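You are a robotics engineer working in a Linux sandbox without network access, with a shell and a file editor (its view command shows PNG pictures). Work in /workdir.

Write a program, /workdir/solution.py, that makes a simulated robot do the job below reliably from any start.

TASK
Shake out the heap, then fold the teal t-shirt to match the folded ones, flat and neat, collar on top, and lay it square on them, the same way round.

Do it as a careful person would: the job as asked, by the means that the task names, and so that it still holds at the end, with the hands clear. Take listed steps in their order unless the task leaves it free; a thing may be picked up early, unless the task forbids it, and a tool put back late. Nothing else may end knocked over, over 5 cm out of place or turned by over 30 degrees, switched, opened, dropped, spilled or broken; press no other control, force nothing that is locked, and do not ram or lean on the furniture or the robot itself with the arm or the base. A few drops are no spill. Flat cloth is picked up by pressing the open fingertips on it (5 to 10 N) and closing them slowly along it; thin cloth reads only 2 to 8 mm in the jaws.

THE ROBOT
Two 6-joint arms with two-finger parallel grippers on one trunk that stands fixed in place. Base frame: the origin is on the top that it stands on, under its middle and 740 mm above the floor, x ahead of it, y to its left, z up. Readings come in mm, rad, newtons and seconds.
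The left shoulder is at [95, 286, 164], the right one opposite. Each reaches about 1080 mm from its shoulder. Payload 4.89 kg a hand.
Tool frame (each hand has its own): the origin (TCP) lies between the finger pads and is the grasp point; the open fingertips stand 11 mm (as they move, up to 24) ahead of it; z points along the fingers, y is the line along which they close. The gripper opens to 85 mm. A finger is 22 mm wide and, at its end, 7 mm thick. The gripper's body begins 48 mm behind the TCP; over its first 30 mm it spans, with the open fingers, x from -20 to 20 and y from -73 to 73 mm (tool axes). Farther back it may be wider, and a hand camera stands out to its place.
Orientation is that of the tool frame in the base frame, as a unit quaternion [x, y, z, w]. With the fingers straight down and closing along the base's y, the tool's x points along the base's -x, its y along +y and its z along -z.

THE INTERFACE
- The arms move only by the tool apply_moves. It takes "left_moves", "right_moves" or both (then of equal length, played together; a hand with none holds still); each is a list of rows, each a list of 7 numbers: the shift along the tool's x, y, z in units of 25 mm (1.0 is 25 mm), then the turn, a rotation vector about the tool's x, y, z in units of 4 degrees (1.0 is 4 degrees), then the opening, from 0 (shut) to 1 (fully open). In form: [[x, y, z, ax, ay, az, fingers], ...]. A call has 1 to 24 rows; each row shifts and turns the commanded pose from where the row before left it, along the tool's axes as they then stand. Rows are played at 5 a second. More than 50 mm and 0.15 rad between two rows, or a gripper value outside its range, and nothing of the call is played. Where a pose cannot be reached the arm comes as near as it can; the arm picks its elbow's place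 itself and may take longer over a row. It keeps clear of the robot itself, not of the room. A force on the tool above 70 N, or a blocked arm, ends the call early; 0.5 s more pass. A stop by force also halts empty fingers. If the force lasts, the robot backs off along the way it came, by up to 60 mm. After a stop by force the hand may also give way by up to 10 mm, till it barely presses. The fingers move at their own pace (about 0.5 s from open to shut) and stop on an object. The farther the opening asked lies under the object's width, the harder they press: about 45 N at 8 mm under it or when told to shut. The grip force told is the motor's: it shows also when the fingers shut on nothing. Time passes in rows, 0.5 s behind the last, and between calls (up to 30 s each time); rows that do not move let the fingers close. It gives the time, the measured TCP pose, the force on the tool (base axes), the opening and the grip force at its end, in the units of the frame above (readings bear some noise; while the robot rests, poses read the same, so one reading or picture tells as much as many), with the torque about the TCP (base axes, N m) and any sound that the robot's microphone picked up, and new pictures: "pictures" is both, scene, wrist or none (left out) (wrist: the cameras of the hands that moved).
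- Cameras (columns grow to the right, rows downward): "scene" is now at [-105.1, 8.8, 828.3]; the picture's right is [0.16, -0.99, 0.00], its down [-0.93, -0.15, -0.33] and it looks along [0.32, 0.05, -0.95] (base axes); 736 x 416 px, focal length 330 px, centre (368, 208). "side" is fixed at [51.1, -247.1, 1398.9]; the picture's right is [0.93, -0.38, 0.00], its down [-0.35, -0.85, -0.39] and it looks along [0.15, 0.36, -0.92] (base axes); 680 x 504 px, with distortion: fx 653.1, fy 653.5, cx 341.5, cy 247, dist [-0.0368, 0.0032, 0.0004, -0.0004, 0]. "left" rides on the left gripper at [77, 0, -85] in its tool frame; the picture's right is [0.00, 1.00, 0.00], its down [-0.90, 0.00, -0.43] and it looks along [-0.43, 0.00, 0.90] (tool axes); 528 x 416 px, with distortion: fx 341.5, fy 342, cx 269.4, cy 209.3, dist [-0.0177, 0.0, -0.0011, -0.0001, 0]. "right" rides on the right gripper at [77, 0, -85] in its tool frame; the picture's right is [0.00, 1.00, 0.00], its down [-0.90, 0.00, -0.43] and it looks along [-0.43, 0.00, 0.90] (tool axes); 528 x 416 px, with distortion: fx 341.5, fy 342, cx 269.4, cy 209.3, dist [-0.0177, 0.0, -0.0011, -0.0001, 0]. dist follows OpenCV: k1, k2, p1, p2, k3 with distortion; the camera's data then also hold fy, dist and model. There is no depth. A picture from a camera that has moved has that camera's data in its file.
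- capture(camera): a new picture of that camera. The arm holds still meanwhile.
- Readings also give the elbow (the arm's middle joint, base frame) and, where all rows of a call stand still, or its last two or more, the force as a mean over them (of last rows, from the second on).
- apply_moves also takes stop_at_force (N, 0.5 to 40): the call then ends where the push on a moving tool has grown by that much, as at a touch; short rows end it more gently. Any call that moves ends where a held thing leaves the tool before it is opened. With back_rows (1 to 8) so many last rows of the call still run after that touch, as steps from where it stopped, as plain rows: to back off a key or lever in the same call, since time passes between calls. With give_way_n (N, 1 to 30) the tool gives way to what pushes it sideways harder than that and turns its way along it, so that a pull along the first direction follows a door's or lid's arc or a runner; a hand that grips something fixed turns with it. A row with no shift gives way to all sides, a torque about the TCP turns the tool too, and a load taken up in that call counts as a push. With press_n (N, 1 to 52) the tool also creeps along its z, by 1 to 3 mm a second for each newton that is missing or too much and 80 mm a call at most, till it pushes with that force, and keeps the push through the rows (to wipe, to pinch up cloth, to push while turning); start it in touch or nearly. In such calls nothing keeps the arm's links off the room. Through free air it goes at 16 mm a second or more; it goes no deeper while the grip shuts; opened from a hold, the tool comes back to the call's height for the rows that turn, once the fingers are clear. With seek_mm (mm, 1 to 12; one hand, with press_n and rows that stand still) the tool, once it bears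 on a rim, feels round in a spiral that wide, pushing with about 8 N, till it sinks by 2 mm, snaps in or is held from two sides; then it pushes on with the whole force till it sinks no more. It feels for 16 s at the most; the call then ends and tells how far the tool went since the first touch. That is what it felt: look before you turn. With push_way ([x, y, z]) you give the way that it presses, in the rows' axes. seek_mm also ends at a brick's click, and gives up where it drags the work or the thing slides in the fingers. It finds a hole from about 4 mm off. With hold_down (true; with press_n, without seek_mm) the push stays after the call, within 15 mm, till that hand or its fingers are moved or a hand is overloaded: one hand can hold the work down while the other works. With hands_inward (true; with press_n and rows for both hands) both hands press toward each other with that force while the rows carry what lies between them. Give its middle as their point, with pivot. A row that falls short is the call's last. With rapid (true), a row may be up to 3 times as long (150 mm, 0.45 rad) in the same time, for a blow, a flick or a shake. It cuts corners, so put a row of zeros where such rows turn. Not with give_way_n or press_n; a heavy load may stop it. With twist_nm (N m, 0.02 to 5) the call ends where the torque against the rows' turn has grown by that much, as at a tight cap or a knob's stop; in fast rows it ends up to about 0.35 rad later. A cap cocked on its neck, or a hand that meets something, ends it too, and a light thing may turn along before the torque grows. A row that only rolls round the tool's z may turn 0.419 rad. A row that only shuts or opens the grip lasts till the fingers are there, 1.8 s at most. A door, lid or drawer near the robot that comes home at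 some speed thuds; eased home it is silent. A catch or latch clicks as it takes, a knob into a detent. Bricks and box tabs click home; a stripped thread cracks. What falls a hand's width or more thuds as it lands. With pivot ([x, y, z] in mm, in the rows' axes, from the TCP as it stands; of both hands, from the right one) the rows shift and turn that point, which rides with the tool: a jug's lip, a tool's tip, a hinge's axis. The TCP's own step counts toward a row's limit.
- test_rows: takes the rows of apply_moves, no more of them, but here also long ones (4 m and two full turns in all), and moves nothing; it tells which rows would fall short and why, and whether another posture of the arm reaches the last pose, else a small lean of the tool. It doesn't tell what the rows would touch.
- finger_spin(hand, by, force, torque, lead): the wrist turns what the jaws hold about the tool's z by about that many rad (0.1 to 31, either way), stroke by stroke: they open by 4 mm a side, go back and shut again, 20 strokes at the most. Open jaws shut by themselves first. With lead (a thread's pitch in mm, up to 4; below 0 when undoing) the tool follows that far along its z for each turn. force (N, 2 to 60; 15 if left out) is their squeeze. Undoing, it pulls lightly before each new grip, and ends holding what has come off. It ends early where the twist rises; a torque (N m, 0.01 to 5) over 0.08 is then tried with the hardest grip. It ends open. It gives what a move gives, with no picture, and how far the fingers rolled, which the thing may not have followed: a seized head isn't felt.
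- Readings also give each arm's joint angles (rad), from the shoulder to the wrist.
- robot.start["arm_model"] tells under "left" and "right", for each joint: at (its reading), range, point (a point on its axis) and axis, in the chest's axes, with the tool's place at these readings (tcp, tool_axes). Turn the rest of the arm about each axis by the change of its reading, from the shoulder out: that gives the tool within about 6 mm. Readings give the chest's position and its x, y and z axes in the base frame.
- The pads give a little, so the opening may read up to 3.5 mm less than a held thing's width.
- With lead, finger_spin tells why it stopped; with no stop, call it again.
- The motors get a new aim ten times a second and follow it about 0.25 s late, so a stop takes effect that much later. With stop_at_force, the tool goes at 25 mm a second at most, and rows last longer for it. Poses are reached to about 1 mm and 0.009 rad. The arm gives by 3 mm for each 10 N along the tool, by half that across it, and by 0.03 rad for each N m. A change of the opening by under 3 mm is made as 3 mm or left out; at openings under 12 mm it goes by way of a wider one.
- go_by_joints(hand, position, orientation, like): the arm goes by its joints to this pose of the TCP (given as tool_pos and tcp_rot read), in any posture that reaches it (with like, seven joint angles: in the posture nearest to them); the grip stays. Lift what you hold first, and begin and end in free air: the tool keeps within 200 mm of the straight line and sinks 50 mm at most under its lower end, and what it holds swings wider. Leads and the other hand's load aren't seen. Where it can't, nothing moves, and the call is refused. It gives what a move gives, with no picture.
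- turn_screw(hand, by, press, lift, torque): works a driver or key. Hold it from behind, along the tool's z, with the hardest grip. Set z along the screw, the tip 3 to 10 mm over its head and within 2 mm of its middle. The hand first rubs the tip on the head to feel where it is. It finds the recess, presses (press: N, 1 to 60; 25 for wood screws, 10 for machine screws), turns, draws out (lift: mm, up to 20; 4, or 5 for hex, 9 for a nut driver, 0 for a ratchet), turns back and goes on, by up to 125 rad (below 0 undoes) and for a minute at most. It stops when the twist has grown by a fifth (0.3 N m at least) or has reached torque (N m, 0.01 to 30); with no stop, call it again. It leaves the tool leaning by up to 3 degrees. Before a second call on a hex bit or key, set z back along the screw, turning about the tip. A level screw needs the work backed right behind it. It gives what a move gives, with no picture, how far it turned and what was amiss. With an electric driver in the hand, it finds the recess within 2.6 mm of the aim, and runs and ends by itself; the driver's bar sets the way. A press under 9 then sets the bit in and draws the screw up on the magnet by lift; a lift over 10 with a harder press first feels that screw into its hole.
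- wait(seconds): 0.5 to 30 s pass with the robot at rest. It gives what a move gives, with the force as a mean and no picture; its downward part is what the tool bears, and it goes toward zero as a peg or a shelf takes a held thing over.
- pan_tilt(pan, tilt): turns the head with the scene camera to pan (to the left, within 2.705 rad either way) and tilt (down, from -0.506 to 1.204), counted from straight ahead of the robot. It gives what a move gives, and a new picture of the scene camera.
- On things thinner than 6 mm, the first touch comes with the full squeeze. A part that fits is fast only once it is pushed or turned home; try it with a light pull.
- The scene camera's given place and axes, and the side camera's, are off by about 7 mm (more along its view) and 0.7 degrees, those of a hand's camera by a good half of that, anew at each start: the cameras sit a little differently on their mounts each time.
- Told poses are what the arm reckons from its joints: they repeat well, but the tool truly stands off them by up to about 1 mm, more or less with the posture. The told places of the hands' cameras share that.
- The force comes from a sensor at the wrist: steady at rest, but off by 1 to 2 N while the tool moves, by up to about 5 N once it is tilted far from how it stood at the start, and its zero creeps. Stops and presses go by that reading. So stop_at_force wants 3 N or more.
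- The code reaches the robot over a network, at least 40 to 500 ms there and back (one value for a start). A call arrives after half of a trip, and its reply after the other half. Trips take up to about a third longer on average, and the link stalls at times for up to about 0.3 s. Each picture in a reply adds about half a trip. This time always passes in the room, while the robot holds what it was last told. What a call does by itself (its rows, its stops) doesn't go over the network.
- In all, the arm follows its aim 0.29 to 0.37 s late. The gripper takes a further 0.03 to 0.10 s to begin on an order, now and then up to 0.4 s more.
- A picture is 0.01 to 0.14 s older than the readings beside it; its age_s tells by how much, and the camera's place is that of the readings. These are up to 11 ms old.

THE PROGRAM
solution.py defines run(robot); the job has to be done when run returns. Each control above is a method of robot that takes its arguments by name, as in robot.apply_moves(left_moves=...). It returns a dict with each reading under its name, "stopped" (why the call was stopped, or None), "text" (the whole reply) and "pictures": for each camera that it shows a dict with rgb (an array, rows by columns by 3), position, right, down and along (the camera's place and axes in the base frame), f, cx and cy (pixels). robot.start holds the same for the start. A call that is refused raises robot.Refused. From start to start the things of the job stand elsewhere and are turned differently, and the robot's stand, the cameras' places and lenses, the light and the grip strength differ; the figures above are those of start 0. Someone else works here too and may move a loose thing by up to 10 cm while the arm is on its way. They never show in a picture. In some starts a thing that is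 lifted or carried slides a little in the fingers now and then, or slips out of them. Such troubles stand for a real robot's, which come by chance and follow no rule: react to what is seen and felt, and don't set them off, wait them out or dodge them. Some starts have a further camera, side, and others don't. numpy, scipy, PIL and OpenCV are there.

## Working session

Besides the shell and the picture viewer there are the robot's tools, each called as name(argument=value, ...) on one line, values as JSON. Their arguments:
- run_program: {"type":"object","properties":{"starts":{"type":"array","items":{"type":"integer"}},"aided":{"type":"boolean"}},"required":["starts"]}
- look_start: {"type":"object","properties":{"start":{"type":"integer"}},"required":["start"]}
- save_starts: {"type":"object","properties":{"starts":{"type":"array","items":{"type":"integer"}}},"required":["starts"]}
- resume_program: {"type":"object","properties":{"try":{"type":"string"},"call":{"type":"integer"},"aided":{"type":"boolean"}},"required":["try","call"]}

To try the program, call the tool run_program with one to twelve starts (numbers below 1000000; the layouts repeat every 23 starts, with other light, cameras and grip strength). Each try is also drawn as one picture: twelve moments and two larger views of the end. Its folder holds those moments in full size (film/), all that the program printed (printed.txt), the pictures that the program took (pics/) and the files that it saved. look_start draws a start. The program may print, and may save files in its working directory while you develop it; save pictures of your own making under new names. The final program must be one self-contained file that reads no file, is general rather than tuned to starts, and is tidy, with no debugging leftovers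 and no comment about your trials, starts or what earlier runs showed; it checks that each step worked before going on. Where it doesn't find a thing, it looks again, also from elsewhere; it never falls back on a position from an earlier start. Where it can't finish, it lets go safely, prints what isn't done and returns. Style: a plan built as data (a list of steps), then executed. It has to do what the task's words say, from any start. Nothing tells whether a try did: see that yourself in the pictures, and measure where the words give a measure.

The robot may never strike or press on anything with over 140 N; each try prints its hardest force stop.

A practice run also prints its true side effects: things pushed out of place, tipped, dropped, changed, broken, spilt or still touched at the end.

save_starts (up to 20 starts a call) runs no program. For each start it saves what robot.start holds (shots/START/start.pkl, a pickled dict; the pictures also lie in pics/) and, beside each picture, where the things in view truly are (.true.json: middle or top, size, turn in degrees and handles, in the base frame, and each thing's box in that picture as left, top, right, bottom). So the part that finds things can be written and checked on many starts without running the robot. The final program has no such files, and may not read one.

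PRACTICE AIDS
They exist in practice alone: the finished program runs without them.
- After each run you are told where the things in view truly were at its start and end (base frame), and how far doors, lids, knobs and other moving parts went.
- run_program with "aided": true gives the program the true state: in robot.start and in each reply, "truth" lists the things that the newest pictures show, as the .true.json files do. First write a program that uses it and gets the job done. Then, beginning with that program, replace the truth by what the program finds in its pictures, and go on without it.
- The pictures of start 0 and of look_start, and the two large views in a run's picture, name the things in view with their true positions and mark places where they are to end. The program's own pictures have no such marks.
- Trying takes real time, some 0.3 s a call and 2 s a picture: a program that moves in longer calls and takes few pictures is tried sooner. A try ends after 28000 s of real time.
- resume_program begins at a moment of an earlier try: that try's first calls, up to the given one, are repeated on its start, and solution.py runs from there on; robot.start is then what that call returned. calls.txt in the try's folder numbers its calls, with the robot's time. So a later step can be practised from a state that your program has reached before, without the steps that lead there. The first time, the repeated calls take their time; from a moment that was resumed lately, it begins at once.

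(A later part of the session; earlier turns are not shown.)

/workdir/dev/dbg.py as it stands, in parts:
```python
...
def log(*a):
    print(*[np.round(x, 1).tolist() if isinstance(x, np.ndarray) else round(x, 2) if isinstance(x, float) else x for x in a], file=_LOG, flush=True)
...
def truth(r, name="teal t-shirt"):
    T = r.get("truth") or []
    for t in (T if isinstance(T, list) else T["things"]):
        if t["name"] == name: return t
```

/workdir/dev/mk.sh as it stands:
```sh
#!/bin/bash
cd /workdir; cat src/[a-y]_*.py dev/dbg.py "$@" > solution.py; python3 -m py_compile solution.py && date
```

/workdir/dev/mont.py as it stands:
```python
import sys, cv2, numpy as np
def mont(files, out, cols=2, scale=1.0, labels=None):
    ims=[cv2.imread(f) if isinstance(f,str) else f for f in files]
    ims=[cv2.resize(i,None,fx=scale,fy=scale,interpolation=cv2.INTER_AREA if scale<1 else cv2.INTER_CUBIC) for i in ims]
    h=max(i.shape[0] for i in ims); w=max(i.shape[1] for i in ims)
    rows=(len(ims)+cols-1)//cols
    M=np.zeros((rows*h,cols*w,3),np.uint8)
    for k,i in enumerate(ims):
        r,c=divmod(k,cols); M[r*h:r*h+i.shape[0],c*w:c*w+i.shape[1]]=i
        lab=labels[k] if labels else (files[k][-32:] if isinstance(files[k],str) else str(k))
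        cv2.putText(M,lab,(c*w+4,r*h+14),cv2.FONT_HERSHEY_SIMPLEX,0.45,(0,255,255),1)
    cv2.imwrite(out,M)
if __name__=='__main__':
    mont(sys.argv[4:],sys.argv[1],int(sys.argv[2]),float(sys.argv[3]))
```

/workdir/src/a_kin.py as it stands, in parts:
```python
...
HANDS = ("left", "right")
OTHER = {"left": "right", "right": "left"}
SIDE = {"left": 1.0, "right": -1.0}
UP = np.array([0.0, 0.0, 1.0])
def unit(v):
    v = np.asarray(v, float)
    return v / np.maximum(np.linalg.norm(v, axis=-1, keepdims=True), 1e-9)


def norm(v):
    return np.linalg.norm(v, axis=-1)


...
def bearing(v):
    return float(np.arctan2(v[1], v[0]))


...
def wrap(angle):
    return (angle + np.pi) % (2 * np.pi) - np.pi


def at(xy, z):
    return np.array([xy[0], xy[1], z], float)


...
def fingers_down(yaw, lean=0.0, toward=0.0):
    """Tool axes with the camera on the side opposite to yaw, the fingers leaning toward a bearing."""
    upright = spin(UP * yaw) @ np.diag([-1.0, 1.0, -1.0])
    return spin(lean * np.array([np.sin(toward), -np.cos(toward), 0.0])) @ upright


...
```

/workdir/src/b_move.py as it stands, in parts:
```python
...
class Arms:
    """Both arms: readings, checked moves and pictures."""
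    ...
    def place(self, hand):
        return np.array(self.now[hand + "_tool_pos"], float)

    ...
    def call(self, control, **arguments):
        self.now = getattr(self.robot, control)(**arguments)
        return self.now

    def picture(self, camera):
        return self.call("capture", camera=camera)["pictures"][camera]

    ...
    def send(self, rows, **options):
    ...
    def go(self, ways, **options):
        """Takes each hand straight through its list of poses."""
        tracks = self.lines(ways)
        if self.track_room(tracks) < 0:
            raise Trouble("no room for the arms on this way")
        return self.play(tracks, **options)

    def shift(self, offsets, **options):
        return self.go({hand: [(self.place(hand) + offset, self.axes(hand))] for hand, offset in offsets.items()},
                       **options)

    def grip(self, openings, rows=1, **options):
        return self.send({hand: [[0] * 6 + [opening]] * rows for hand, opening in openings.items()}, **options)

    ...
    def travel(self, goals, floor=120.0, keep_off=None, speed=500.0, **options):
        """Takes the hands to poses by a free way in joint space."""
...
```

run_program(starts=[11,12,14,16,18,20,21,4], aided=true)

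```text
start 11: the program crashed; ended at 17 s after 9 calls; force stops 0; side effects: fair tee is still touched; picture: runs/005_start11/film.png
truly, at the start (base frame, mm): teal t-shirt middle [256.0, 0.0, 30.0], its own corners (two of the hem, then the upper outer ends) [[185.0, 40.0, 2.0], [237.0, -25.0, 5.0], [222.0, -80.0, 1.0], [224.0, 101.0, 1.0]], the middle of its top edge [345.0, -49.0, 9.0], 18% lying open; folded teal t-shirt middle [391.0, 395.0, 40.0], turned 98.0 degrees; folded teal t-shirt middle [379.0, 385.0, 19.0], turned 95.0 degrees; shirt display board middle [386.0, 392.0, 5.0], turned 97.0 degrees
truly, at the end (base frame, mm): teal t-shirt middle [374.0, -103.0, 31.0], its own corners (two of the hem, then the upper outer ends) [[305.0, -188.0, 2.0], [381.0, -225.0, 1.0], [326.0, -66.0, 1.0], [265.0, 19.0, 1.0]], the middle of its top edge [431.0, -37.0, 7.0], 30% lying open; folded teal t-shirt middle [379.0, 385.0, 19.0], turned 95.0 degrees; folded teal t-shirt middle [391.0, 395.0, 40.0], turned 98.0 degrees; shirt display board middle [386.0, 392.0, 5.0], turned 97.0 degrees
Traceback (most recent call last):
  File "solution.py", line 396, in run
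    pinch(A, free, tip + 18 * d, bearing(d))
    ~~~~~^^^^^^^^^^^^^^^^^^^^^^^^^^^^^^^^^^^
  File "solution.py", line 375, in pinch
    A.picture(hand)
    ~~~~~~~~~^^^^^^
  File "solution.py", line 244, in picture
    return self.call("capture", camera=camera)["pictures"][camera]
           ~~~~~~~~~^^^^^^^^^^^^^^^^^^^^^^^^^^
  File "solution.py", line 353, in _logged
    s = f"#{_N[0]} t={r['clock']:.1f} real={_time.time()-_T0:.0f} cpu={_time.process_time():.1f} {control} {arguments.get('camera','')} {'<'.join(names[:3])}"
                      ~^^^^^^^^^
KeyError: 'clock'

start 12: the program crashed; ended at 18 s after 9 calls; force stops 0; side effects: fair tee is still touched; picture: runs/005_start12/film.png
truly, at the start (base frame, mm): teal t-shirt middle [372.0, -120.0, 30.0], its own corners (two of the hem, then the upper outer ends) [[292.0, -129.0, 2.0], [372.0, -151.0, 5.0], [392.0, -204.0, 1.0], [288.0, -57.0, 1.0]], the middle of its top edge [473.0, -107.0, 9.0], 18% lying open
truly, at the end (base frame, mm): teal t-shirt middle [368.0, -110.0, 36.0], its own corners (two of the hem, then the upper outer ends) [[317.0, -204.0, 2.0], [404.0, -209.0, 2.0], [402.0, -32.0, 1.0], [266.0, -8.0, 1.0]], the middle of its top edge [430.0, 14.0, 12.0], 28% lying open; folded teal t-shirt middle [310.0, 319.0, 19.0], turned 75.0 degrees; folded teal t-shirt middle [320.0, 317.0, 40.0], turned 77.0 degrees; shirt display board middle [314.0, 315.0, 5.0], turned 76.0 degrees
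Traceback (most recent call last):
  File "solution.py", line 396, in run
    pinch(A, free, tip + 18 * d, bearing(d))
    ~~~~~^^^^^^^^^^^^^^^^^^^^^^^^^^^^^^^^^^^
  File "solution.py", line 375, in pinch
    A.picture(hand)
    ~~~~~~~~~^^^^^^
  File "solution.py", line 244, in picture
    return self.call("capture", camera=camera)["pictures"][camera]
           ~~~~~~~~~^^^^^^^^^^^^^^^^^^^^^^^^^^
  File "solution.py", line 353, in _logged
    s = f"#{_N[0]} t={r['clock']:.1f} real={_time.time()-_T0:.0f} cpu={_time.process_time():.1f} {control} {arguments.get('camera','')} {'<'.join(names[:3])}"
                      ~^^^^^^^^^
KeyError: 'clock'

start 14: the program crashed; ended at 16 s after 9 calls; force stops 0; side effects: fair tee is still touched; picture: runs/005_start14/film.png
truly, at the start (base frame, mm): teal t-shirt middle [288.0, -47.0, 30.0], its own corners (two of the hem, then the upper outer ends) [[209.0, -37.0, 2.0], [281.0, -77.0, 5.0], [287.0, -134.0, 1.0], [222.0, 34.0, 1.0]], the middle of its top edge [390.0, -59.0, 9.0], 18% lying open; folded teal t-shirt middle [311.0, 369.0, 40.0], turned 66.0 degrees; folded teal t-shirt middle [301.0, 365.0, 19.0], turned 64.0 degrees; shirt display board middle [305.0, 369.0, 5.0], turned 65.0 degrees
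truly, at the end (base frame, mm): teal t-shirt middle [378.0, -113.0, 34.0], its own corners (two of the hem, then the upper outer ends) [[312.0, -226.0, 2.0], [394.0, -208.0, 4.0], [357.0, -61.0, 1.0], [271.0, 5.0, 1.0]], the middle of its top edge [413.0, -53.0, 6.0], 28% lying open; folded teal t-shirt middle [301.0, 365.0, 19.0], turned 64.0 degrees; folded teal t-shirt middle [311.0, 369.0, 40.0], turned 66.0 degrees; shirt display board middle [305.0, 369.0, 5.0], turned 65.0 degrees
Traceback (most recent call last):
  File "solution.py", line 396, in run
    pinch(A, free, tip + 18 * d, bearing(d))
    ~~~~~^^^^^^^^^^^^^^^^^^^^^^^^^^^^^^^^^^^
  File "solution.py", line 375, in pinch
    A.picture(hand)
    ~~~~~~~~~^^^^^^
  File "solution.py", line 244, in picture
    return self.call("capture", camera=camera)["pictures"][camera]
           ~~~~~~~~~^^^^^^^^^^^^^^^^^^^^^^^^^^
  File "solution.py", line 353, in _logged
    s = f"#{_N[0]} t={r['clock']:.1f} real={_time.time()-_T0:.0f} cpu={_time.process_time():.1f} {control} {arguments.get('camera','')} {'<'.join(names[:3])}"
                      ~^^^^^^^^^
KeyError: 'clock'

start 16: the program crashed; ended at 17 s after 9 calls; force stops 0; side effects: fair tee is still touched; picture: runs/005_start16/film.png
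truly, at the start (base frame, mm): teal t-shirt middle [308.0, -29.0, 30.0], its own corners (two of the hem, then the upper outer ends) [[229.0, -41.0, 2.0], [309.0, -60.0, 5.0], [331.0, -112.0, 1.0], [222.0, 31.0, 1.0]], the middle of its top edge [409.0, -12.0, 9.0], 17% lying open; folded teal t-shirt middle [356.0, 333.0, 40.0], turned 96.0 degrees; folded teal t-shirt middle [343.0, 324.0, 19.0], turned 93.0 degrees; shirt display board middle [351.0, 330.0, 5.0], turned 95.0 degrees
truly, at the end (base frame, mm): teal t-shirt middle [376.0, -100.0, 38.0], its own corners (two of the hem, then the upper outer ends) [[339.0, -194.0, 2.0], [412.0, -208.0, 3.0], [392.0, -43.0, 1.0], [278.0, -7.0, 1.0]], the middle of its top edge [431.0, -4.0, 9.0], 26% lying open; folded teal t-shirt middle [343.0, 324.0, 19.0], turned 93.0 degrees; folded teal t-shirt middle [356.0, 333.0, 40.0], turned 96.0 degrees; shirt display board middle [351.0, 330.0, 5.0], turned 95.0 degrees
Traceback (most recent call last):
  File "solution.py", line 396, in run
    pinch(A, free, tip + 18 * d, bearing(d))
    ~~~~~^^^^^^^^^^^^^^^^^^^^^^^^^^^^^^^^^^^
  File "solution.py", line 375, in pinch
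    A.picture(hand)
    ~~~~~~~~~^^^^^^
  File "solution.py", line 244, in picture
    return self.call("capture", camera=camera)["pictures"][camera]
           ~~~~~~~~~^^^^^^^^^^^^^^^^^^^^^^^^^^
  File "solution.py", line 353, in _logged
    s = f"#{_N[0]} t={r['clock']:.1f} real={_time.time()-_T0:.0f} cpu={_time.process_time():.1f} {control} {arguments.get('camera','')} {'<'.join(names[:3])}"
                      ~^^^^^^^^^
KeyError: 'clock'

start 18: the program crashed; ended at 17 s after 9 calls; force stops 0; side effects: fair tee is still touched; picture: runs/005_start18/film.png
truly, at the start (base frame, mm): teal t-shirt middle [238.0, -11.0, 30.0], its own corners (two of the hem, then the upper outer ends) [[172.0, 35.0, 2.0], [217.0, -34.0, 5.0], [197.0, -87.0, 1.0], [217.0, 92.0, 1.0]], the middle of its top edge [322.0, -69.0, 9.0], 18% lying open; folded teal t-shirt middle [310.0, 472.0, 40.0], turned 111.0 degrees; folded teal t-shirt middle [301.0, 461.0, 19.0], turned 108.0 degrees; shirt display board middle [306.0, 468.0, 5.0], turned 110.0 degrees
truly, at the end (base frame, mm): teal t-shirt middle [373.0, -108.0, 30.0], its own corners (two of the hem, then the upper outer ends) [[291.0, -180.0, 2.0], [363.0, -227.0, 2.0], [322.0, -78.0, 1.0], [261.0, 22.0, 1.0]], the middle of its top edge [432.0, -13.0, 6.0], 31% lying open
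Traceback (most recent call last):
  File "solution.py", line 396, in run
    pinch(A, free, tip + 18 * d, bearing(d))
    ~~~~~^^^^^^^^^^^^^^^^^^^^^^^^^^^^^^^^^^^
  File "solution.py", line 375, in pinch
    A.picture(hand)
    ~~~~~~~~~^^^^^^
  File "solution.py", line 244, in picture
    return self.call("capture", camera=camera)["pictures"][camera]
           ~~~~~~~~~^^^^^^^^^^^^^^^^^^^^^^^^^^
  File "solution.py", line 353, in _logged
    s = f"#{_N[0]} t={r['clock']:.1f} real={_time.time()-_T0:.0f} cpu={_time.process_time():.1f} {control} {arguments.get('camera','')} {'<'.join(names[:3])}"
                      ~^^^^^^^^^
KeyError: 'clock'

start 20: the program crashed; ended at 18 s after 9 calls; force stops 0; side effects: fair tee is still touched; picture: runs/005_start20/film.png
truly, at the start (base frame, mm): teal t-shirt middle [268.0, -6.0, 30.0], its own corners (two of the hem, then the upper outer ends) [[190.0, 14.0, 2.0], [257.0, -34.0, 5.0], [257.0, -91.0, 1.0], [212.0, 83.0, 1.0]], the middle of its top edge [367.0, -29.0, 9.0], 18% lying open; folded teal t-shirt middle [370.0, 362.0, 40.0], turned 115.0 degrees; folded teal t-shirt middle [362.0, 353.0, 19.0], turned 112.0 degrees; shirt display board middle [366.0, 357.0, 5.0], turned 113.0 degrees
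truly, at the end (base frame, mm): teal t-shirt middle [379.0, -111.0, 33.0], its own corners (two of the hem, then the upper outer ends) [[306.0, -228.0, 2.0], [393.0, -191.0, 6.0], [347.0, -66.0, 1.0], [267.0, 9.0, 1.0]], the middle of its top edge [420.0, -45.0, 4.0], 29% lying open; folded teal t-shirt middle [362.0, 353.0, 19.0], turned 112.0 degrees; folded teal t-shirt middle [370.0, 362.0, 40.0], turned 115.0 degrees; shirt display board middle [366.0, 357.0, 5.0], turned 113.0 degrees
Traceback (most recent call last):
  File "solution.py", line 396, in run
    pinch(A, free, tip + 18 * d, bearing(d))
    ~~~~~^^^^^^^^^^^^^^^^^^^^^^^^^^^^^^^^^^^
  File "solution.py", line 375, in pinch
    A.picture(hand)
    ~~~~~~~~~^^^^^^
  File "solution.py", line 244, in picture
    return self.call("capture", camera=camera)["pictures"][camera]
           ~~~~~~~~~^^^^^^^^^^^^^^^^^^^^^^^^^^
  File "solution.py", line 353, in _logged
    s = f"#{_N[0]} t={r['clock']:.1f} real={_time.time()-_T0:.0f} cpu={_time.process_time():.1f} {control} {arguments.get('camera','')} {'<'.join(names[:3])}"
                      ~^^^^^^^^^
KeyError: 'clock'

start 21: the program crashed; ended at 17 s after 9 calls; force stops 0; side effects: fair tee is still touched; picture: runs/005_start21/film.png
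truly, at the start (base frame, mm): teal t-shirt middle [279.0, 7.0, 30.0], its own corners (two of the hem, then the upper outer ends) [[199.0, 17.0, 2.0], [271.0, -23.0, 5.0], [278.0, -80.0, 1.0], [212.0, 88.0, 1.0]], the middle of its top edge [380.0, -5.0, 9.0], 18% lying open; folded teal t-shirt middle [345.0, 370.0, 40.0], turned 66.0 degrees
truly, at the end (base frame, mm): teal t-shirt middle [361.0, -114.0, 36.0], its own corners (two of the hem, then the upper outer ends) [[316.0, -197.0, 2.0], [403.0, -197.0, 2.0], [384.0, -47.0, 1.0], [256.0, -26.0, 1.0]], the middle of its top edge [427.0, 1.0, 12.0], 27% lying open; folded teal t-shirt middle [335.0, 366.0, 19.0], turned 64.0 degrees; folded teal t-shirt middle [345.0, 370.0, 40.0], turned 66.0 degrees; shirt display board middle [338.0, 370.0, 5.0], turned 65.0 degrees
Traceback (most recent call last):
  File "solution.py", line 396, in run
    pinch(A, free, tip + 18 * d, bearing(d))
    ~~~~~^^^^^^^^^^^^^^^^^^^^^^^^^^^^^^^^^^^
  File "solution.py", line 375, in pinch
    A.picture(hand)
    ~~~~~~~~~^^^^^^
  File "solution.py", line 244, in picture
    return self.call("capture", camera=camera)["pictures"][camera]
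           ~~~~~~~~~^^^^^^^^^^^^^^^^^^^^^^^^^^
  File "solution.py", line 353, in _logged
    s = f"#{_N[0]} t={r['clock']:.1f} real={_time.time()-_T0:.0f} cpu={_time.process_time():.1f} {control} {arguments.get('camera','')} {'<'.join(names[:3])}"
                      ~^^^^^^^^^
KeyError: 'clock'

start 4: the program crashed; ended at 19 s after 9 calls; force stops 0; side effects: fair tee is still touched; picture: runs/005_start4/film.png
truly, at the start (base frame, mm): teal t-shirt middle [288.0, -119.0, 30.0], its own corners (two of the hem, then the upper outer ends) [[207.0, -111.0, 2.0], [281.0, -150.0, 5.0], [289.0, -206.0, 1.0], [219.0, -40.0, 1.0]], the middle of its top edge [389.0, -128.0, 9.0], 18% lying open; folded teal t-shirt middle [279.0, 285.0, 40.0], turned 88.0 degrees
truly, at the end (base frame, mm): teal t-shirt middle [372.0, -107.0, 36.0], its own corners (two of the hem, then the upper outer ends) [[325.0, -189.0, 5.0], [408.0, -179.0, 3.0], [381.0, -56.0, 1.0], [266.0, -2.0, 1.0]], the middle of its top edge [428.0, -15.0, 7.0], 27% lying open; folded teal t-shirt middle [270.0, 284.0, 19.0], turned 85.0 degrees; folded teal t-shirt middle [279.0, 285.0, 40.0], turned 88.0 degrees; shirt display board middle [274.0, 282.0, 5.0], turned 86.0 degrees
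Traceback (most recent call last):
  File "solution.py", line 396, in run
    pinch(A, free, tip + 18 * d, bearing(d))
    ~~~~~^^^^^^^^^^^^^^^^^^^^^^^^^^^^^^^^^^^
  File "solution.py", line 375, in pinch
    A.picture(hand)
    ~~~~~~~~~^^^^^^
  File "solution.py", line 244, in picture
    return self.call("capture", camera=camera)["pictures"][camera]
           ~~~~~~~~~^^^^^^^^^^^^^^^^^^^^^^^^^^
  File "solution.py", line 353, in _logged
    s = f"#{_N[0]} t={r['clock']:.1f} real={_time.time()-_T0:.0f} cpu={_time.process_time():.1f} {control} {arguments.get('camera','')} {'<'.join(names[:3])}"
                      ~^^^^^^^^^
KeyError: 'clock'
```

```bash
cd /workdir; for d in runs/005*; do stat -c '%w %y %n' $d/log.txt | cut -c12-19,48-55,72-; grep -E "length|span|STOP" $d/log.txt | cut -c1-250; done; cat runs/005_start11/log.txt
```

```text
00:16:0400:17:52 runs/005_start11/log.txt
length 358.0
00:16:2800:18:17 runs/005_start12/log.txt
length 396.0
00:16:2700:18:08 runs/005_start14/log.txt
length 378.0
00:16:0600:17:56 runs/005_start16/log.txt
length 392.0
00:16:0400:18:14 runs/005_start18/log.txt
length 353.0
00:16:0500:17:58 runs/005_start20/log.txt
length 372.0
00:16:0400:17:46 runs/005_start21/log.txt
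length 386.0
00:16:0200:17:55 runs/005_start4/log.txt
length 387.0
#1 t=2.0 real=1 cpu=0.4 apply_moves  travel | l [520, 330, 300] F[0.6, -0.2, 0.7] w85.1 | r [256, -1, 120] F[-0.7, 0.4, -0.2] w38.7
#2 t=3.2 real=8 cpu=0.4 apply_moves  go<shift | r [256, 0, 61] F[-0.6, 0.4, 1.9] w38.7
#3 t=5.3 real=27 cpu=0.5 apply_moves  grip | r [256, 1, 60] F[-0.9, 0.0, 1.6] w5.1
#4 t=8.4 real=51 cpu=0.5 apply_moves  go | r [321, -25, 761] F[0.0, 0.2, -2.6] w5.1
#5 t=9.9 real=61 cpu=0.5 pan_tilt  
     truth [[302.0, -29.0, 563.0], [338.0, -20.0, 627.0], [327.0, -41.0, 457.0], [263.0, 25.0, 402.0]] neck [440.0, -32.0, 447.0] open 0.12 top 778.0
length 358.0
#6 t=14.0 real=86 cpu=0.5 apply_moves  go | r [398, -250, 108] F[-0.5, 0.3, -0.6] w5.1
#7 t=15.4 real=96 cpu=0.5 pan_tilt  
     truth [[305.0, -188.0, 2.0], [381.0, -225.0, 1.0], [326.0, -66.0, 1.0], [265.0, 19.0, 1.0]] neck [431.0, -37.0, 7.0] open 0.3 top 117.0
#8 t=17.2 real=108 cpu=0.5 apply_moves  travel<pinch | l [271, 3, 89] F[0.0, -0.1, 0.7] w45.1
```

```bash
cd /workdir; python3 - <<'E'
import re
s=open('src/b_move.py').read()
s=s.replace("""        self.now = getattr(self.robot, control)(**arguments)
        return self.now""","""        self.now = {**self.now, **getattr(self.robot, control)(**arguments)}
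        return self.now""")
open('src/b_move.py','w').write(s)
E
cat > dev/tail.py <<'E'

_run = run
def run(robot):
    try:
        _run(robot)
    except Exception:
        import traceback
        log(traceback.format_exc()); print("EXC", traceback.format_exc().strip().splitlines()[-1])
E
sed -i 's#"\$@" >#"$@" dev/tail.py >#' dev/mk.sh; dev/mk.sh dev/e3.py
```

```text
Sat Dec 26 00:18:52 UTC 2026
```

run_program(starts=[11,12,14,18,4], aided=true)

```text
start 11: the program ran to its end; ended at 54 s after 29 calls; force stops 0; side effects: fair tee is still touched; picture: runs/006_start11/film.png
truly, at the start (base frame, mm): teal t-shirt middle [256.0, 0.0, 30.0], its own corners (two of the hem, then the upper outer ends) [[185.0, 40.0, 2.0], [237.0, -25.0, 5.0], [222.0, -80.0, 1.0], [224.0, 101.0, 1.0]], the middle of its top edge [345.0, -49.0, 9.0], 18% lying open; folded teal t-shirt middle [391.0, 395.0, 40.0], turned 98.0 degrees; folded teal t-shirt middle [379.0, 385.0, 19.0], turned 95.0 degrees; shirt display board middle [386.0, 392.0, 5.0], turned 97.0 degrees
truly, at the end (base frame, mm): teal t-shirt middle [394.0, -104.0, 400.0], its own corners (two of the hem, then the upper outer ends) [[348.0, -165.0, 364.0], [392.0, -323.0, 324.0], [381.0, -299.0, 393.0], [358.0, 105.0, 454.0]], the middle of its top edge [361.0, -47.0, 284.0], 18% lying open

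start 12: the program ran to its end; ended at 52 s after 29 calls; force stops 0; side effects: fair tee is still touched; picture: runs/006_start12/film.png
truly, at the start (base frame, mm): teal t-shirt middle [372.0, -120.0, 30.0], its own corners (two of the hem, then the upper outer ends) [[292.0, -129.0, 2.0], [372.0, -151.0, 5.0], [392.0, -204.0, 1.0], [288.0, -57.0, 1.0]], the middle of its top edge [473.0, -107.0, 9.0], 18% lying open
truly, at the end (base frame, mm): teal t-shirt middle [392.0, -110.0, 432.0], its own corners (two of the hem, then the upper outer ends) [[350.0, -139.0, 339.0], [403.0, -306.0, 400.0], [372.0, -291.0, 430.0], [350.0, 116.0, 461.0]], the middle of its top edge [376.0, -99.0, 367.0], 17% lying open

start 14: the program ran to its end; ended at 59 s after 29 calls; force stops 0; side effects: fair tee is still touched; picture: runs/006_start14/film.png
truly, at the start (base frame, mm): teal t-shirt middle [288.0, -47.0, 30.0], its own corners (two of the hem, then the upper outer ends) [[209.0, -37.0, 2.0], [281.0, -77.0, 5.0], [287.0, -134.0, 1.0], [222.0, 34.0, 1.0]], the middle of its top edge [390.0, -59.0, 9.0], 18% lying open; folded teal t-shirt middle [311.0, 369.0, 40.0], turned 66.0 degrees; folded teal t-shirt middle [301.0, 365.0, 19.0], turned 64.0 degrees; shirt display board middle [305.0, 369.0, 5.0], turned 65.0 degrees
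truly, at the end (base frame, mm): teal t-shirt middle [386.0, -56.0, 361.0], its own corners (two of the hem, then the upper outer ends) [[348.0, -132.0, 349.0], [378.0, -292.0, 423.0], [388.0, -163.0, 138.0], [370.0, 90.0, 406.0]], the middle of its top edge [399.0, 82.0, 224.0], 14% lying open

start 18: the program ran to its end; ended at 55 s after 29 calls; force stops 0; side effects: fair tee is still touched; picture: runs/006_start18/film.png
truly, at the start (base frame, mm): teal t-shirt middle [238.0, -11.0, 30.0], its own corners (two of the hem, then the upper outer ends) [[172.0, 35.0, 2.0], [217.0, -34.0, 5.0], [197.0, -87.0, 1.0], [217.0, 92.0, 1.0]], the middle of its top edge [322.0, -69.0, 9.0], 18% lying open; folded teal t-shirt middle [310.0, 472.0, 40.0], turned 111.0 degrees; folded teal t-shirt middle [301.0, 461.0, 19.0], turned 108.0 degrees; shirt display board middle [306.0, 468.0, 5.0], turned 110.0 degrees
truly, at the end (base frame, mm): teal t-shirt middle [396.0, -85.0, 371.0], its own corners (two of the hem, then the upper outer ends) [[344.0, -138.0, 316.0], [377.0, -334.0, 444.0], [410.0, -194.0, 152.0], [378.0, 173.0, 458.0]], the middle of its top edge [375.0, 52.0, 242.0], 16% lying open

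start 4: the program ran to its end; ended at 56 s after 29 calls; force stops 0; side effects: fair tee is still touched; picture: runs/006_start4/film.png
truly, at the start (base frame, mm): teal t-shirt middle [288.0, -119.0, 30.0], its own corners (two of the hem, then the upper outer ends) [[207.0, -111.0, 2.0], [281.0, -150.0, 5.0], [289.0, -206.0, 1.0], [219.0, -40.0, 1.0]], the middle of its top edge [389.0, -128.0, 9.0], 18% lying open; folded teal t-shirt middle [279.0, 285.0, 40.0], turned 88.0 degrees
truly, at the end (base frame, mm): teal t-shirt middle [394.0, -69.0, 365.0], its own corners (two of the hem, then the upper outer ends) [[354.0, -117.0, 315.0], [374.0, -313.0, 418.0], [403.0, -171.0, 144.0], [381.0, 146.0, 449.0]], the middle of its top edge [424.0, 61.0, 234.0], 13% lying open
```

```bash
cd /workdir; for d in runs/006*; do echo $d; grep -E "length|span|STOP" $d/log.txt | cut -c1-250; done; tail -n +11 runs/006_start11/log.txt
```

```text
runs/006_start11
length 362.0
length 462.0
#28 t=54.2 real=334 cpu=0.7 apply_moves  go<shift | l [382, 134, 480] F[1.2, -3.9, 0.2] w4.8 | r [379, -291, 478] F[0.1, 4.3, -1.3] w4.5 STOP stopped in row 4 (left hand): the force on the tool changed by as much as was asked; the c
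span 425.41
runs/006_start12
length 396.0
length 463.0
#28 t=51.7 real=395 cpu=0.8 apply_moves  go<shift | l [381, 136, 480] F[0.4, -4.1, -0.3] w4.8 | r [381, -294, 478] F[-0.8, 2.8, 1.4] w7.0 STOP stopped in row 5 (right hand): the force on the tool changed by as much as was asked; the 
span 430.6
runs/006_start14
length 383.0
length 456.0
#28 t=58.7 real=365 cpu=0.8 apply_moves  go<shift | l [380, 137, 480] F[-0.6, -5.2, 1.0] w6.1 | r [376, -295, 478] F[0.0, 3.8, -2.0] w4.9 STOP stopped in row 5 (left hand): the force on the tool changed by as much as was asked; the c
span 432.42
runs/006_start18
length 349.0
length 482.0
span 499.61
runs/006_start4
length 385.0
length 458.0
#28 t=55.5 real=316 cpu=0.7 apply_moves  go<shift | l [380, 151, 479] F[0.8, -3.1, -1.0] w6.1 | r [382, -310, 477] F[0.0, 4.3, -0.5] w3.5 STOP stopped in row 6 (left hand): the force on the tool changed by as much as was asked; the c
span 461.21
#8 t=17.1 real=83 cpu=0.5 apply_moves  travel<pinch | l [249, -44, 90] F[0.4, 0.5, 0.3] w45.1
#9 t=17.1 real=84 cpu=0.5 capture left pinch
     truth [[304.0, -192.0, 2.0], [377.0, -226.0, 6.0], [381.0, -82.0, 1.0], [244.0, -29.0, 1.0]] neck [422.0, 25.0, 7.0] open 0.29 top 121.0
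#10 t=18.5 real=89 cpu=0.5 apply_moves  go<pinch | l [249, -47, 29] F[1.2, 0.5, 1.2] w45.1
#11 t=22.3 real=111 cpu=0.5 apply_moves  pinch | l [250, -47, 28] F[2.3, 1.6, 7.7] w4.8
#12 t=22.3 real=113 cpu=0.5 capture left pinch
     truth [[304.0, -192.0, 2.0], [377.0, -226.0, 6.0], [381.0, -82.0, 1.0], [228.0, -34.0, 1.0]] neck [422.0, 25.0, 6.0] open 0.29 top 120.0
#13 t=24.3 real=125 cpu=0.5 apply_moves  go | l [321, -22, 247] F[0.3, 0.0, -1.2] w4.8
#14 t=24.3 real=126 cpu=0.6 capture scene 
     truth [[302.0, -184.0, 2.0], [371.0, -222.0, 8.0], [381.0, -82.0, 1.0], [293.0, -40.0, 218.0]] neck [385.0, 15.0, 2.0] open 0.22 top 246.0
#15 t=25.9 real=132 cpu=0.6 apply_moves  grip | r [395, -250, 112] F[0.2, 0.5, -0.9] w85.1
#16 t=27.5 real=139 cpu=0.6 apply_moves  travel | r [489, -460, 330] F[-0.1, -0.3, -0.4] w85.1
#17 t=29.9 real=150 cpu=0.6 apply_moves  go | l [320, -136, 760] F[2.2, 0.1, -0.2] w4.8
#18 t=31.3 real=157 cpu=0.6 pan_tilt  
     truth [[312.0, -153.0, 470.0], [385.0, -143.0, 298.0], [367.0, -169.0, 304.0], [307.0, -171.0, 744.0]] neck [312.0, -151.0, 507.0] open 0.1 top 771.0
length 462.0
#19 t=35.0 real=178 cpu=0.6 apply_moves  go | l [395, 88, 211] F[0.5, -0.1, 1.0] w4.8
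#20 t=36.4 real=188 cpu=0.6 pan_tilt  
     truth [[358.0, -35.0, 9.0], [384.0, -169.0, 1.0], [360.0, -190.0, 1.0], [371.0, 61.0, 182.0]] neck [423.0, -16.0, 2.0] open 0.21 top 213.0
#21 t=38.3 real=201 cpu=0.6 apply_moves  travel<pinch | r [365, -173, 90] F[0.4, 0.4, 0.0] w45.1
#22 t=38.3 real=203 cpu=0.6 capture right pinch
     truth [[358.0, -35.0, 9.0], [384.0, -169.0, 1.0], [360.0, -190.0, 1.0], [371.0, 61.0, 182.0]] neck [423.0, -16.0, 2.0] open 0.21 top 213.0
#23 t=39.7 real=213 cpu=0.7 apply_moves  go<pinch | r [365, -172, 31] F[-0.6, 0.1, 7.0] w45.4
#24 t=47.9 real=290 cpu=0.7 apply_moves  pinch | r [366, -172, 33] F[-1.4, 1.0, 7.0] w6.4
#25 t=47.9 real=292 cpu=0.7 capture right pinch
     truth [[357.0, -37.0, 8.0], [389.0, -170.0, 1.0], [366.0, -193.0, 1.0], [371.0, 61.0, 182.0]] neck [423.0, -16.0, 2.0] open 0.2 top 213.0
#26 t=50.8 real=314 cpu=0.7 apply_moves  go | l [382, 112, 479] F[1.1, -1.8, 0.3] w4.8 | r [379, -270, 477] F[0.5, 1.2, -2.1] w4.8
#27 t=52.1 real=321 cpu=0.7 pan_tilt  
     truth [[355.0, -171.0, 347.0], [372.0, -308.0, 337.0], [381.0, -287.0, 395.0], [360.0, 82.0, 451.0]] neck [368.0, -43.0, 266.0] open 0.18 top 485.0
#28 t=54.2 real=334 cpu=0.7 apply_moves  go<shift | l [382, 134, 480] F[1.2, -3.9, 0.2] w4.8 | r [379, -291, 478] F[0.1, 4.3, -1.3] w4.5 STOP stopped in row 4 (left hand): the force on the tool changed by as much as was asked; the c
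#29 t=54.2 real=335 cpu=0.8 capture scene 
     truth [[349.0, -165.0, 363.0], [394.0, -324.0, 324.0], [381.0, -299.0, 393.0], [358.0, 105.0, 454.0]] neck [364.0, -47.0, 284.0] open 0.18 top 485.0
span 425.41
```

```bash
cd /workdir; cat > dev/show.py <<'E'
import sys,glob,pickle,cv2,re,os
sys.path.insert(0,'/workdir/dev')
from mont import mont
# usage: show.py cols scale run:calls ...   calls: comma list or a-b
cols,scale=int(sys.argv[1]),float(sys.argv[2]); ims=[];labs=[]
for spec in sys.argv[3:]:
    run,calls=spec.split(':')
    for d in sorted(glob.glob('/workdir/runs/'+run)):
        fs=sorted(glob.glob(d+'/p[0-9]*.pkl'))
        sel=[]
        for c in calls.split(','):
            if c.startswith('-'): sel+=fs[int(c):][:1]; continue
            m=re.match(r'(\d+)(?:-(\d+))?([a-z]*)',c); a=int(m[1]); b=int(m[2] or a)
            sel+=[f for f in fs if a<=int(os.path.basename(f)[1:4])<=b and m[3] in os.path.basename(f)[4:]]
        for f in sel:
            im=pickle.load(open(f,'rb'))['rgb'][...,::-1]
            if im.shape[1]>700: im=im[:,104:632]
            ims.append(im.copy()); labs.append(os.path.basename(d)+' '+os.path.basename(f)[1:-4])
mont(ims,'/workdir/dev/a.png',cols,scale,labs)
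E
python3 dev/show.py 4 0.85 006_start11:9,12,18,22,25,29 006_start18:9,12,18,22,25,29 006_start4:18,29 006_start14:29 006_start12:29
```

```text
(no output)
```

View /workdir/dev/a.png

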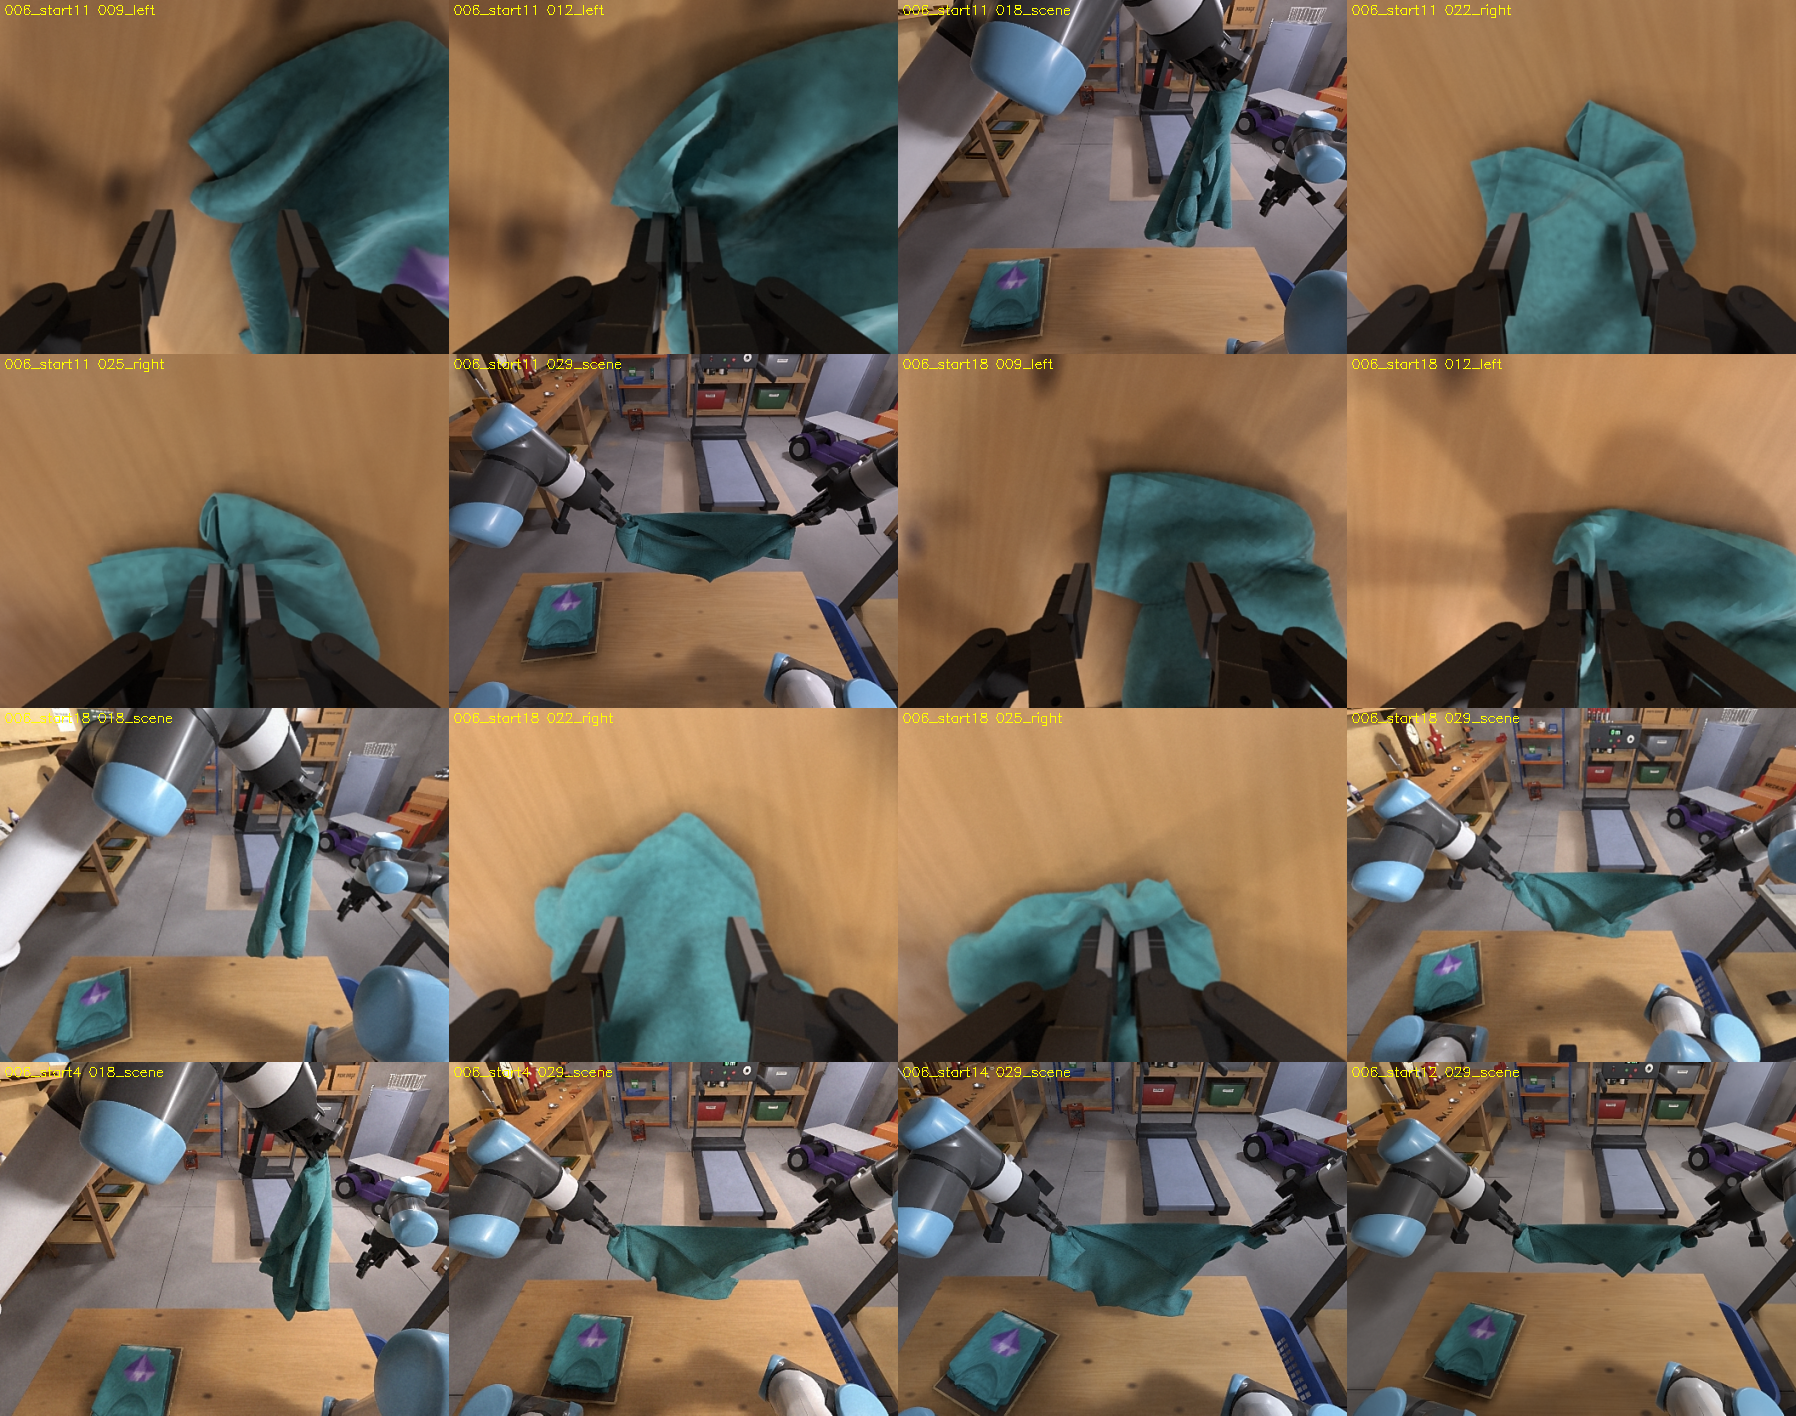

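```bash
cd /workdir; cat > dev/e4.py <<'E'
D = np.radians
def tipz(w): return 24 - 13 * (w / 85) ** 2.2
def pinch(A, spots, w=45, press=7, close=3):
    R = {h: fingers_down(y) for h, (xy, y) in spots.items()}
    A.travel({h: (at(xy, 80), R[h]) for h, (xy, y) in spots.items()}, opening={h: w / 85 for h in spots})
    A.go({h: [(at(xy, tipz(w) + 9), R[h])] for h, (xy, y) in spots.items()})
    A.send({h: [[0] * 6 + [w / 85]] * 2 + [[0] * 6 + [w / 85 * (1 - k / close)] for k in range(1, close + 1)] for h in spots}, press_n=press)
def inward(h, a): return -SIDE[h] * D(a)
def hangR(h, lean=50): return fingers_down(inward(h, 50), D(lean), inward(h, 50))
def corners(A, tilt=1.05):
    A.call("pan_tilt", pan=0, tilt=tilt); return np.array(truth(A.now)["own_corners"])
def park(A, hands=HANDS):
    A.travel({h: (at((560, 520 * SIDE[h]), 300), fingers_down(0)) for h in hands}, opening={h: 1 for h in hands})
def stretch(A, x, half, z, y=-80):
    A.go({h: [(at((x, y + half * SIDE[h]), z), hangR(h, 25))] for h in HANDS}, speed=350)
    A.shift({h: [0, 70 * SIDE[h], 0] for h in HANDS}, stop_at_force=3, speed=50)
    log("span", norm(A.place("left") - A.place("right")))
def lay(A, x0, x1, drop):
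    y = {h: A.place(h)[1] - 4 * SIDE[h] for h in HANDS}
    A.go({h: [(at((x0, y[h]), drop + 10), hangR(h, 20)), (at((x0 + 0.45 * (x1 - x0), y[h]), 0.4 * drop), hangR(h, 15)), (at((x1, y[h]), 34), hangR(h, 10))] for h in HANDS})
def run(robot):
    A = Arms(robot); c = np.array(truth(robot.start)["centre"][:2]); C = np.array([340., -80.])
    A.travel({"right": (at(c, 120), fingers_down(0.8)), "left": (at((520, 330), 300), fingers_down(-0.5))}, opening={"right": 0.45})
    A.shift({"right": -60 * UP}); A.grip({"right": 0})
    hold = "right"
    for k in range(2):
        free = OTHER[hold]; d = np.array([0.3, 0.95 * SIDE[hold]]); T = C - 60 * d
        A.go({hold: [(at(T, 450), hangR(hold, 20)), (at(T, 620), hangR(hold, 30))]}, speed=450)
        P = corners(A, 0.7); i = np.argmin(P[:, 2]) if k == 0 else np.argmin(P[:2, 2]); length = 620 - P[i, 2]
        A.go({hold: [(at(T, length - 10), hangR(hold, 25)), (at(T + 200 * d, length - 200), hangR(hold, 20))]})
        P = corners(A); A.picture("side")
        pinch(A, {free: (P[i, :2] + 12 * d, bearing(d))})
        if k == 0:
            A.send({free: [[0, 0, -1.8, 0, 0, 0, 0]] * 3, hold: [[0] * 6 + [1]] * 3})
            A.travel({hold: (at(C + [150, 380 * SIDE[hold]], 330), fingers_down(inward(hold, 30)))})
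            hold = free
    stretch(A, 380, 220, 450)
    P = corners(A, 0.8); j = 1 - i; s = 1 - 0 if P[j, 0] < truth(A.now)["neck"][0] else -1
    lay(A, 380 - 150 * s, 380 + 150 * s, 330)
    A.grip({"left": 1}); park(A, ["left"])
    P = corners(A); A.picture("side")
    d = unit(np.array(truth(A.now)["centre"][:2]) - P[j, :2]); yaw = wrap(bearing(d) * 2) / 2
    A.shift({"right": [0, 0, 40]})
    pinch(A, {"left": (P[j, :2] + 15 * d, yaw)})
    A.shift({"left": [0, 0, 100], "right": [0, 0, 60]})
    stretch(A, 300, 110, 520)
    P = corners(A, 0.7)
    lay(A, 150, 560, 420)
    A.picture("scene")
    A.grip({h: 0.5 for h in HANDS}); A.shift({h: 100 * UP for h in HANDS}); park(A)
    corners(A); A.picture("side")
    A.travel({"right": (at((230, -80), 480), fingers_down(0, D(-20), 0))}); A.picture("right")
    A.travel({"right": (at((380, -80), 480), fingers_down(0, D(-25), 0))}); A.picture("right")
E
dev/mk.sh dev/e4.py
```

```text
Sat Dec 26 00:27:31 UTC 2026
```

run_program(starts=[11,12,14,18,4], aided=true)

```text
start 11: the program ran to its end; ended at 50 s after 24 calls; force stops 0; side effects: fair tee is still touched; picture: runs/007_start11/film.png
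truly, at the start (base frame, mm): teal t-shirt middle [256.0, 0.0, 30.0], its own corners (two of the hem, then the upper outer ends) [[185.0, 40.0, 2.0], [237.0, -25.0, 5.0], [222.0, -80.0, 1.0], [224.0, 101.0, 1.0]], the middle of its top edge [345.0, -49.0, 9.0], 18% lying open; folded teal t-shirt middle [391.0, 395.0, 40.0], turned 98.0 degrees; folded teal t-shirt middle [379.0, 385.0, 19.0], turned 95.0 degrees; shirt display board middle [386.0, 392.0, 5.0], turned 97.0 degrees
truly, at the end (base frame, mm): teal t-shirt middle [395.0, -76.0, 320.0], its own corners (two of the hem, then the upper outer ends) [[356.0, -169.0, 320.0], [386.0, -321.0, 423.0], [398.0, -185.0, 80.0], [376.0, 168.0, 429.0]], the middle of its top edge [391.0, 77.0, 174.0], 15% lying open
EXC <run_path>.Trouble: no room for the arms on this way

start 12: the program ran to its end; ended at 54 s after 24 calls; force stops 0; side effects: fair tee is still touched; picture: runs/007_start12/film.png
truly, at the start (base frame, mm): teal t-shirt middle [372.0, -120.0, 30.0], its own corners (two of the hem, then the upper outer ends) [[292.0, -129.0, 2.0], [372.0, -151.0, 5.0], [392.0, -204.0, 1.0], [288.0, -57.0, 1.0]], the middle of its top edge [473.0, -107.0, 9.0], 18% lying open
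truly, at the end (base frame, mm): teal t-shirt middle [399.0, 143.0, 198.0], its own corners (two of the hem, then the upper outer ends) [[337.0, 174.0, 142.0], [468.0, 88.0, 2.0], [415.0, 161.0, 4.0], [380.0, 156.0, 428.0]], the middle of its top edge [423.0, 204.0, 191.0], 9% lying open; folded teal t-shirt middle [320.0, 318.0, 40.0], turned 78.0 degrees
EXC <run_path>.Trouble: no room for the arms on this way

start 14: the program ran to its end; ended at 50 s after 24 calls; force stops 0; side effects: fair tee is still touched; picture: runs/007_start14/film.png
truly, at the start (base frame, mm): teal t-shirt middle [288.0, -47.0, 30.0], its own corners (two of the hem, then the upper outer ends) [[209.0, -37.0, 2.0], [281.0, -77.0, 5.0], [287.0, -134.0, 1.0], [222.0, 34.0, 1.0]], the middle of its top edge [390.0, -59.0, 9.0], 18% lying open; folded teal t-shirt middle [311.0, 369.0, 40.0], turned 66.0 degrees; folded teal t-shirt middle [301.0, 365.0, 19.0], turned 64.0 degrees; shirt display board middle [305.0, 369.0, 5.0], turned 65.0 degrees
truly, at the end (base frame, mm): teal t-shirt middle [388.0, -83.0, 312.0], its own corners (two of the hem, then the upper outer ends) [[358.0, -171.0, 296.0], [377.0, -331.0, 411.0], [392.0, -188.0, 77.0], [381.0, 166.0, 422.0]], the middle of its top edge [389.0, 69.0, 172.0], 14% lying open
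EXC <run_path>.Trouble: no room for the arms on this way

start 18: the program ran to its end; ended at 52 s after 24 calls; force stops 0; side effects: fair tee is still touched; picture: runs/007_start18/film.png
truly, at the start (base frame, mm): teal t-shirt middle [238.0, -11.0, 30.0], its own corners (two of the hem, then the upper outer ends) [[172.0, 35.0, 2.0], [217.0, -34.0, 5.0], [197.0, -87.0, 1.0], [217.0, 92.0, 1.0]], the middle of its top edge [322.0, -69.0, 9.0], 18% lying open; folded teal t-shirt middle [310.0, 472.0, 40.0], turned 111.0 degrees; folded teal t-shirt middle [301.0, 461.0, 19.0], turned 108.0 degrees; shirt display board middle [306.0, 468.0, 5.0], turned 110.0 degrees
truly, at the end (base frame, mm): teal t-shirt middle [394.0, -81.0, 322.0], its own corners (two of the hem, then the upper outer ends) [[359.0, -121.0, 248.0], [373.0, -349.0, 408.0], [426.0, -187.0, 103.0], [386.0, 180.0, 429.0]], the middle of its top edge [402.0, 60.0, 189.0], 17% lying open
EXC <run_path>.Trouble: no room for the arms on this way

start 4: the program ran to its end; ended at 55 s after 24 calls; force stops 0; side effects: fair tee is still touched; picture: runs/007_start4/film.png
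truly, at the start (base frame, mm): teal t-shirt middle [288.0, -119.0, 30.0], its own corners (two of the hem, then the upper outer ends) [[207.0, -111.0, 2.0], [281.0, -150.0, 5.0], [289.0, -206.0, 1.0], [219.0, -40.0, 1.0]], the middle of its top edge [389.0, -128.0, 9.0], 18% lying open; folded teal t-shirt middle [279.0, 285.0, 40.0], turned 88.0 degrees
truly, at the end (base frame, mm): teal t-shirt middle [392.0, 149.0, 198.0], its own corners (two of the hem, then the upper outer ends) [[339.0, 152.0, 141.0], [343.0, 97.0, 3.0], [417.0, 142.0, 1.0], [378.0, 157.0, 426.0]], the middle of its top edge [339.0, 196.0, 184.0], 10% lying open; folded teal t-shirt middle [279.0, 285.0, 40.0], turned 88.0 degrees
EXC <run_path>.Trouble: no room for the arms on this way
```

```bash
cd /workdir; for d in runs/007*; do echo $d; grep -E "length|span|Trouble" $d/log.txt | cut -c1-250; tail -2 $d/log.txt; done; ls runs/007_start18/*.pkl | xargs -n1 basename | tr '\n' ' '
```

```text
runs/007_start11
span 489.72
    raise Trouble("no room for the arms on this way")
<run_path>.Trouble: no room for the arms on this way
<run_path>.Trouble: no room for the arms on this way

runs/007_start12
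span 472.81
    raise Trouble("no room for the arms on this way")
<run_path>.Trouble: no room for the arms on this way
<run_path>.Trouble: no room for the arms on this way

runs/007_start14
span 495.81
    raise Trouble("no room for the arms on this way")
<run_path>.Trouble: no room for the arms on this way
<run_path>.Trouble: no room for the arms on this way

runs/007_start18
span 531.32
    raise Trouble("no room for the arms on this way")
<run_path>.Trouble: no room for the arms on this way
<run_path>.Trouble: no room for the arms on this way

runs/007_start4
span 473.41
    raise Trouble("no room for the arms on this way")
<run_path>.Trouble: no room for the arms on this way
<run_path>.Trouble: no room for the arms on this way

p005_scene.pkl p007_scene.pkl p008_side.pkl p015_scene.pkl p017_scene.pkl p018_side.pkl p024_scene.pkl 
```

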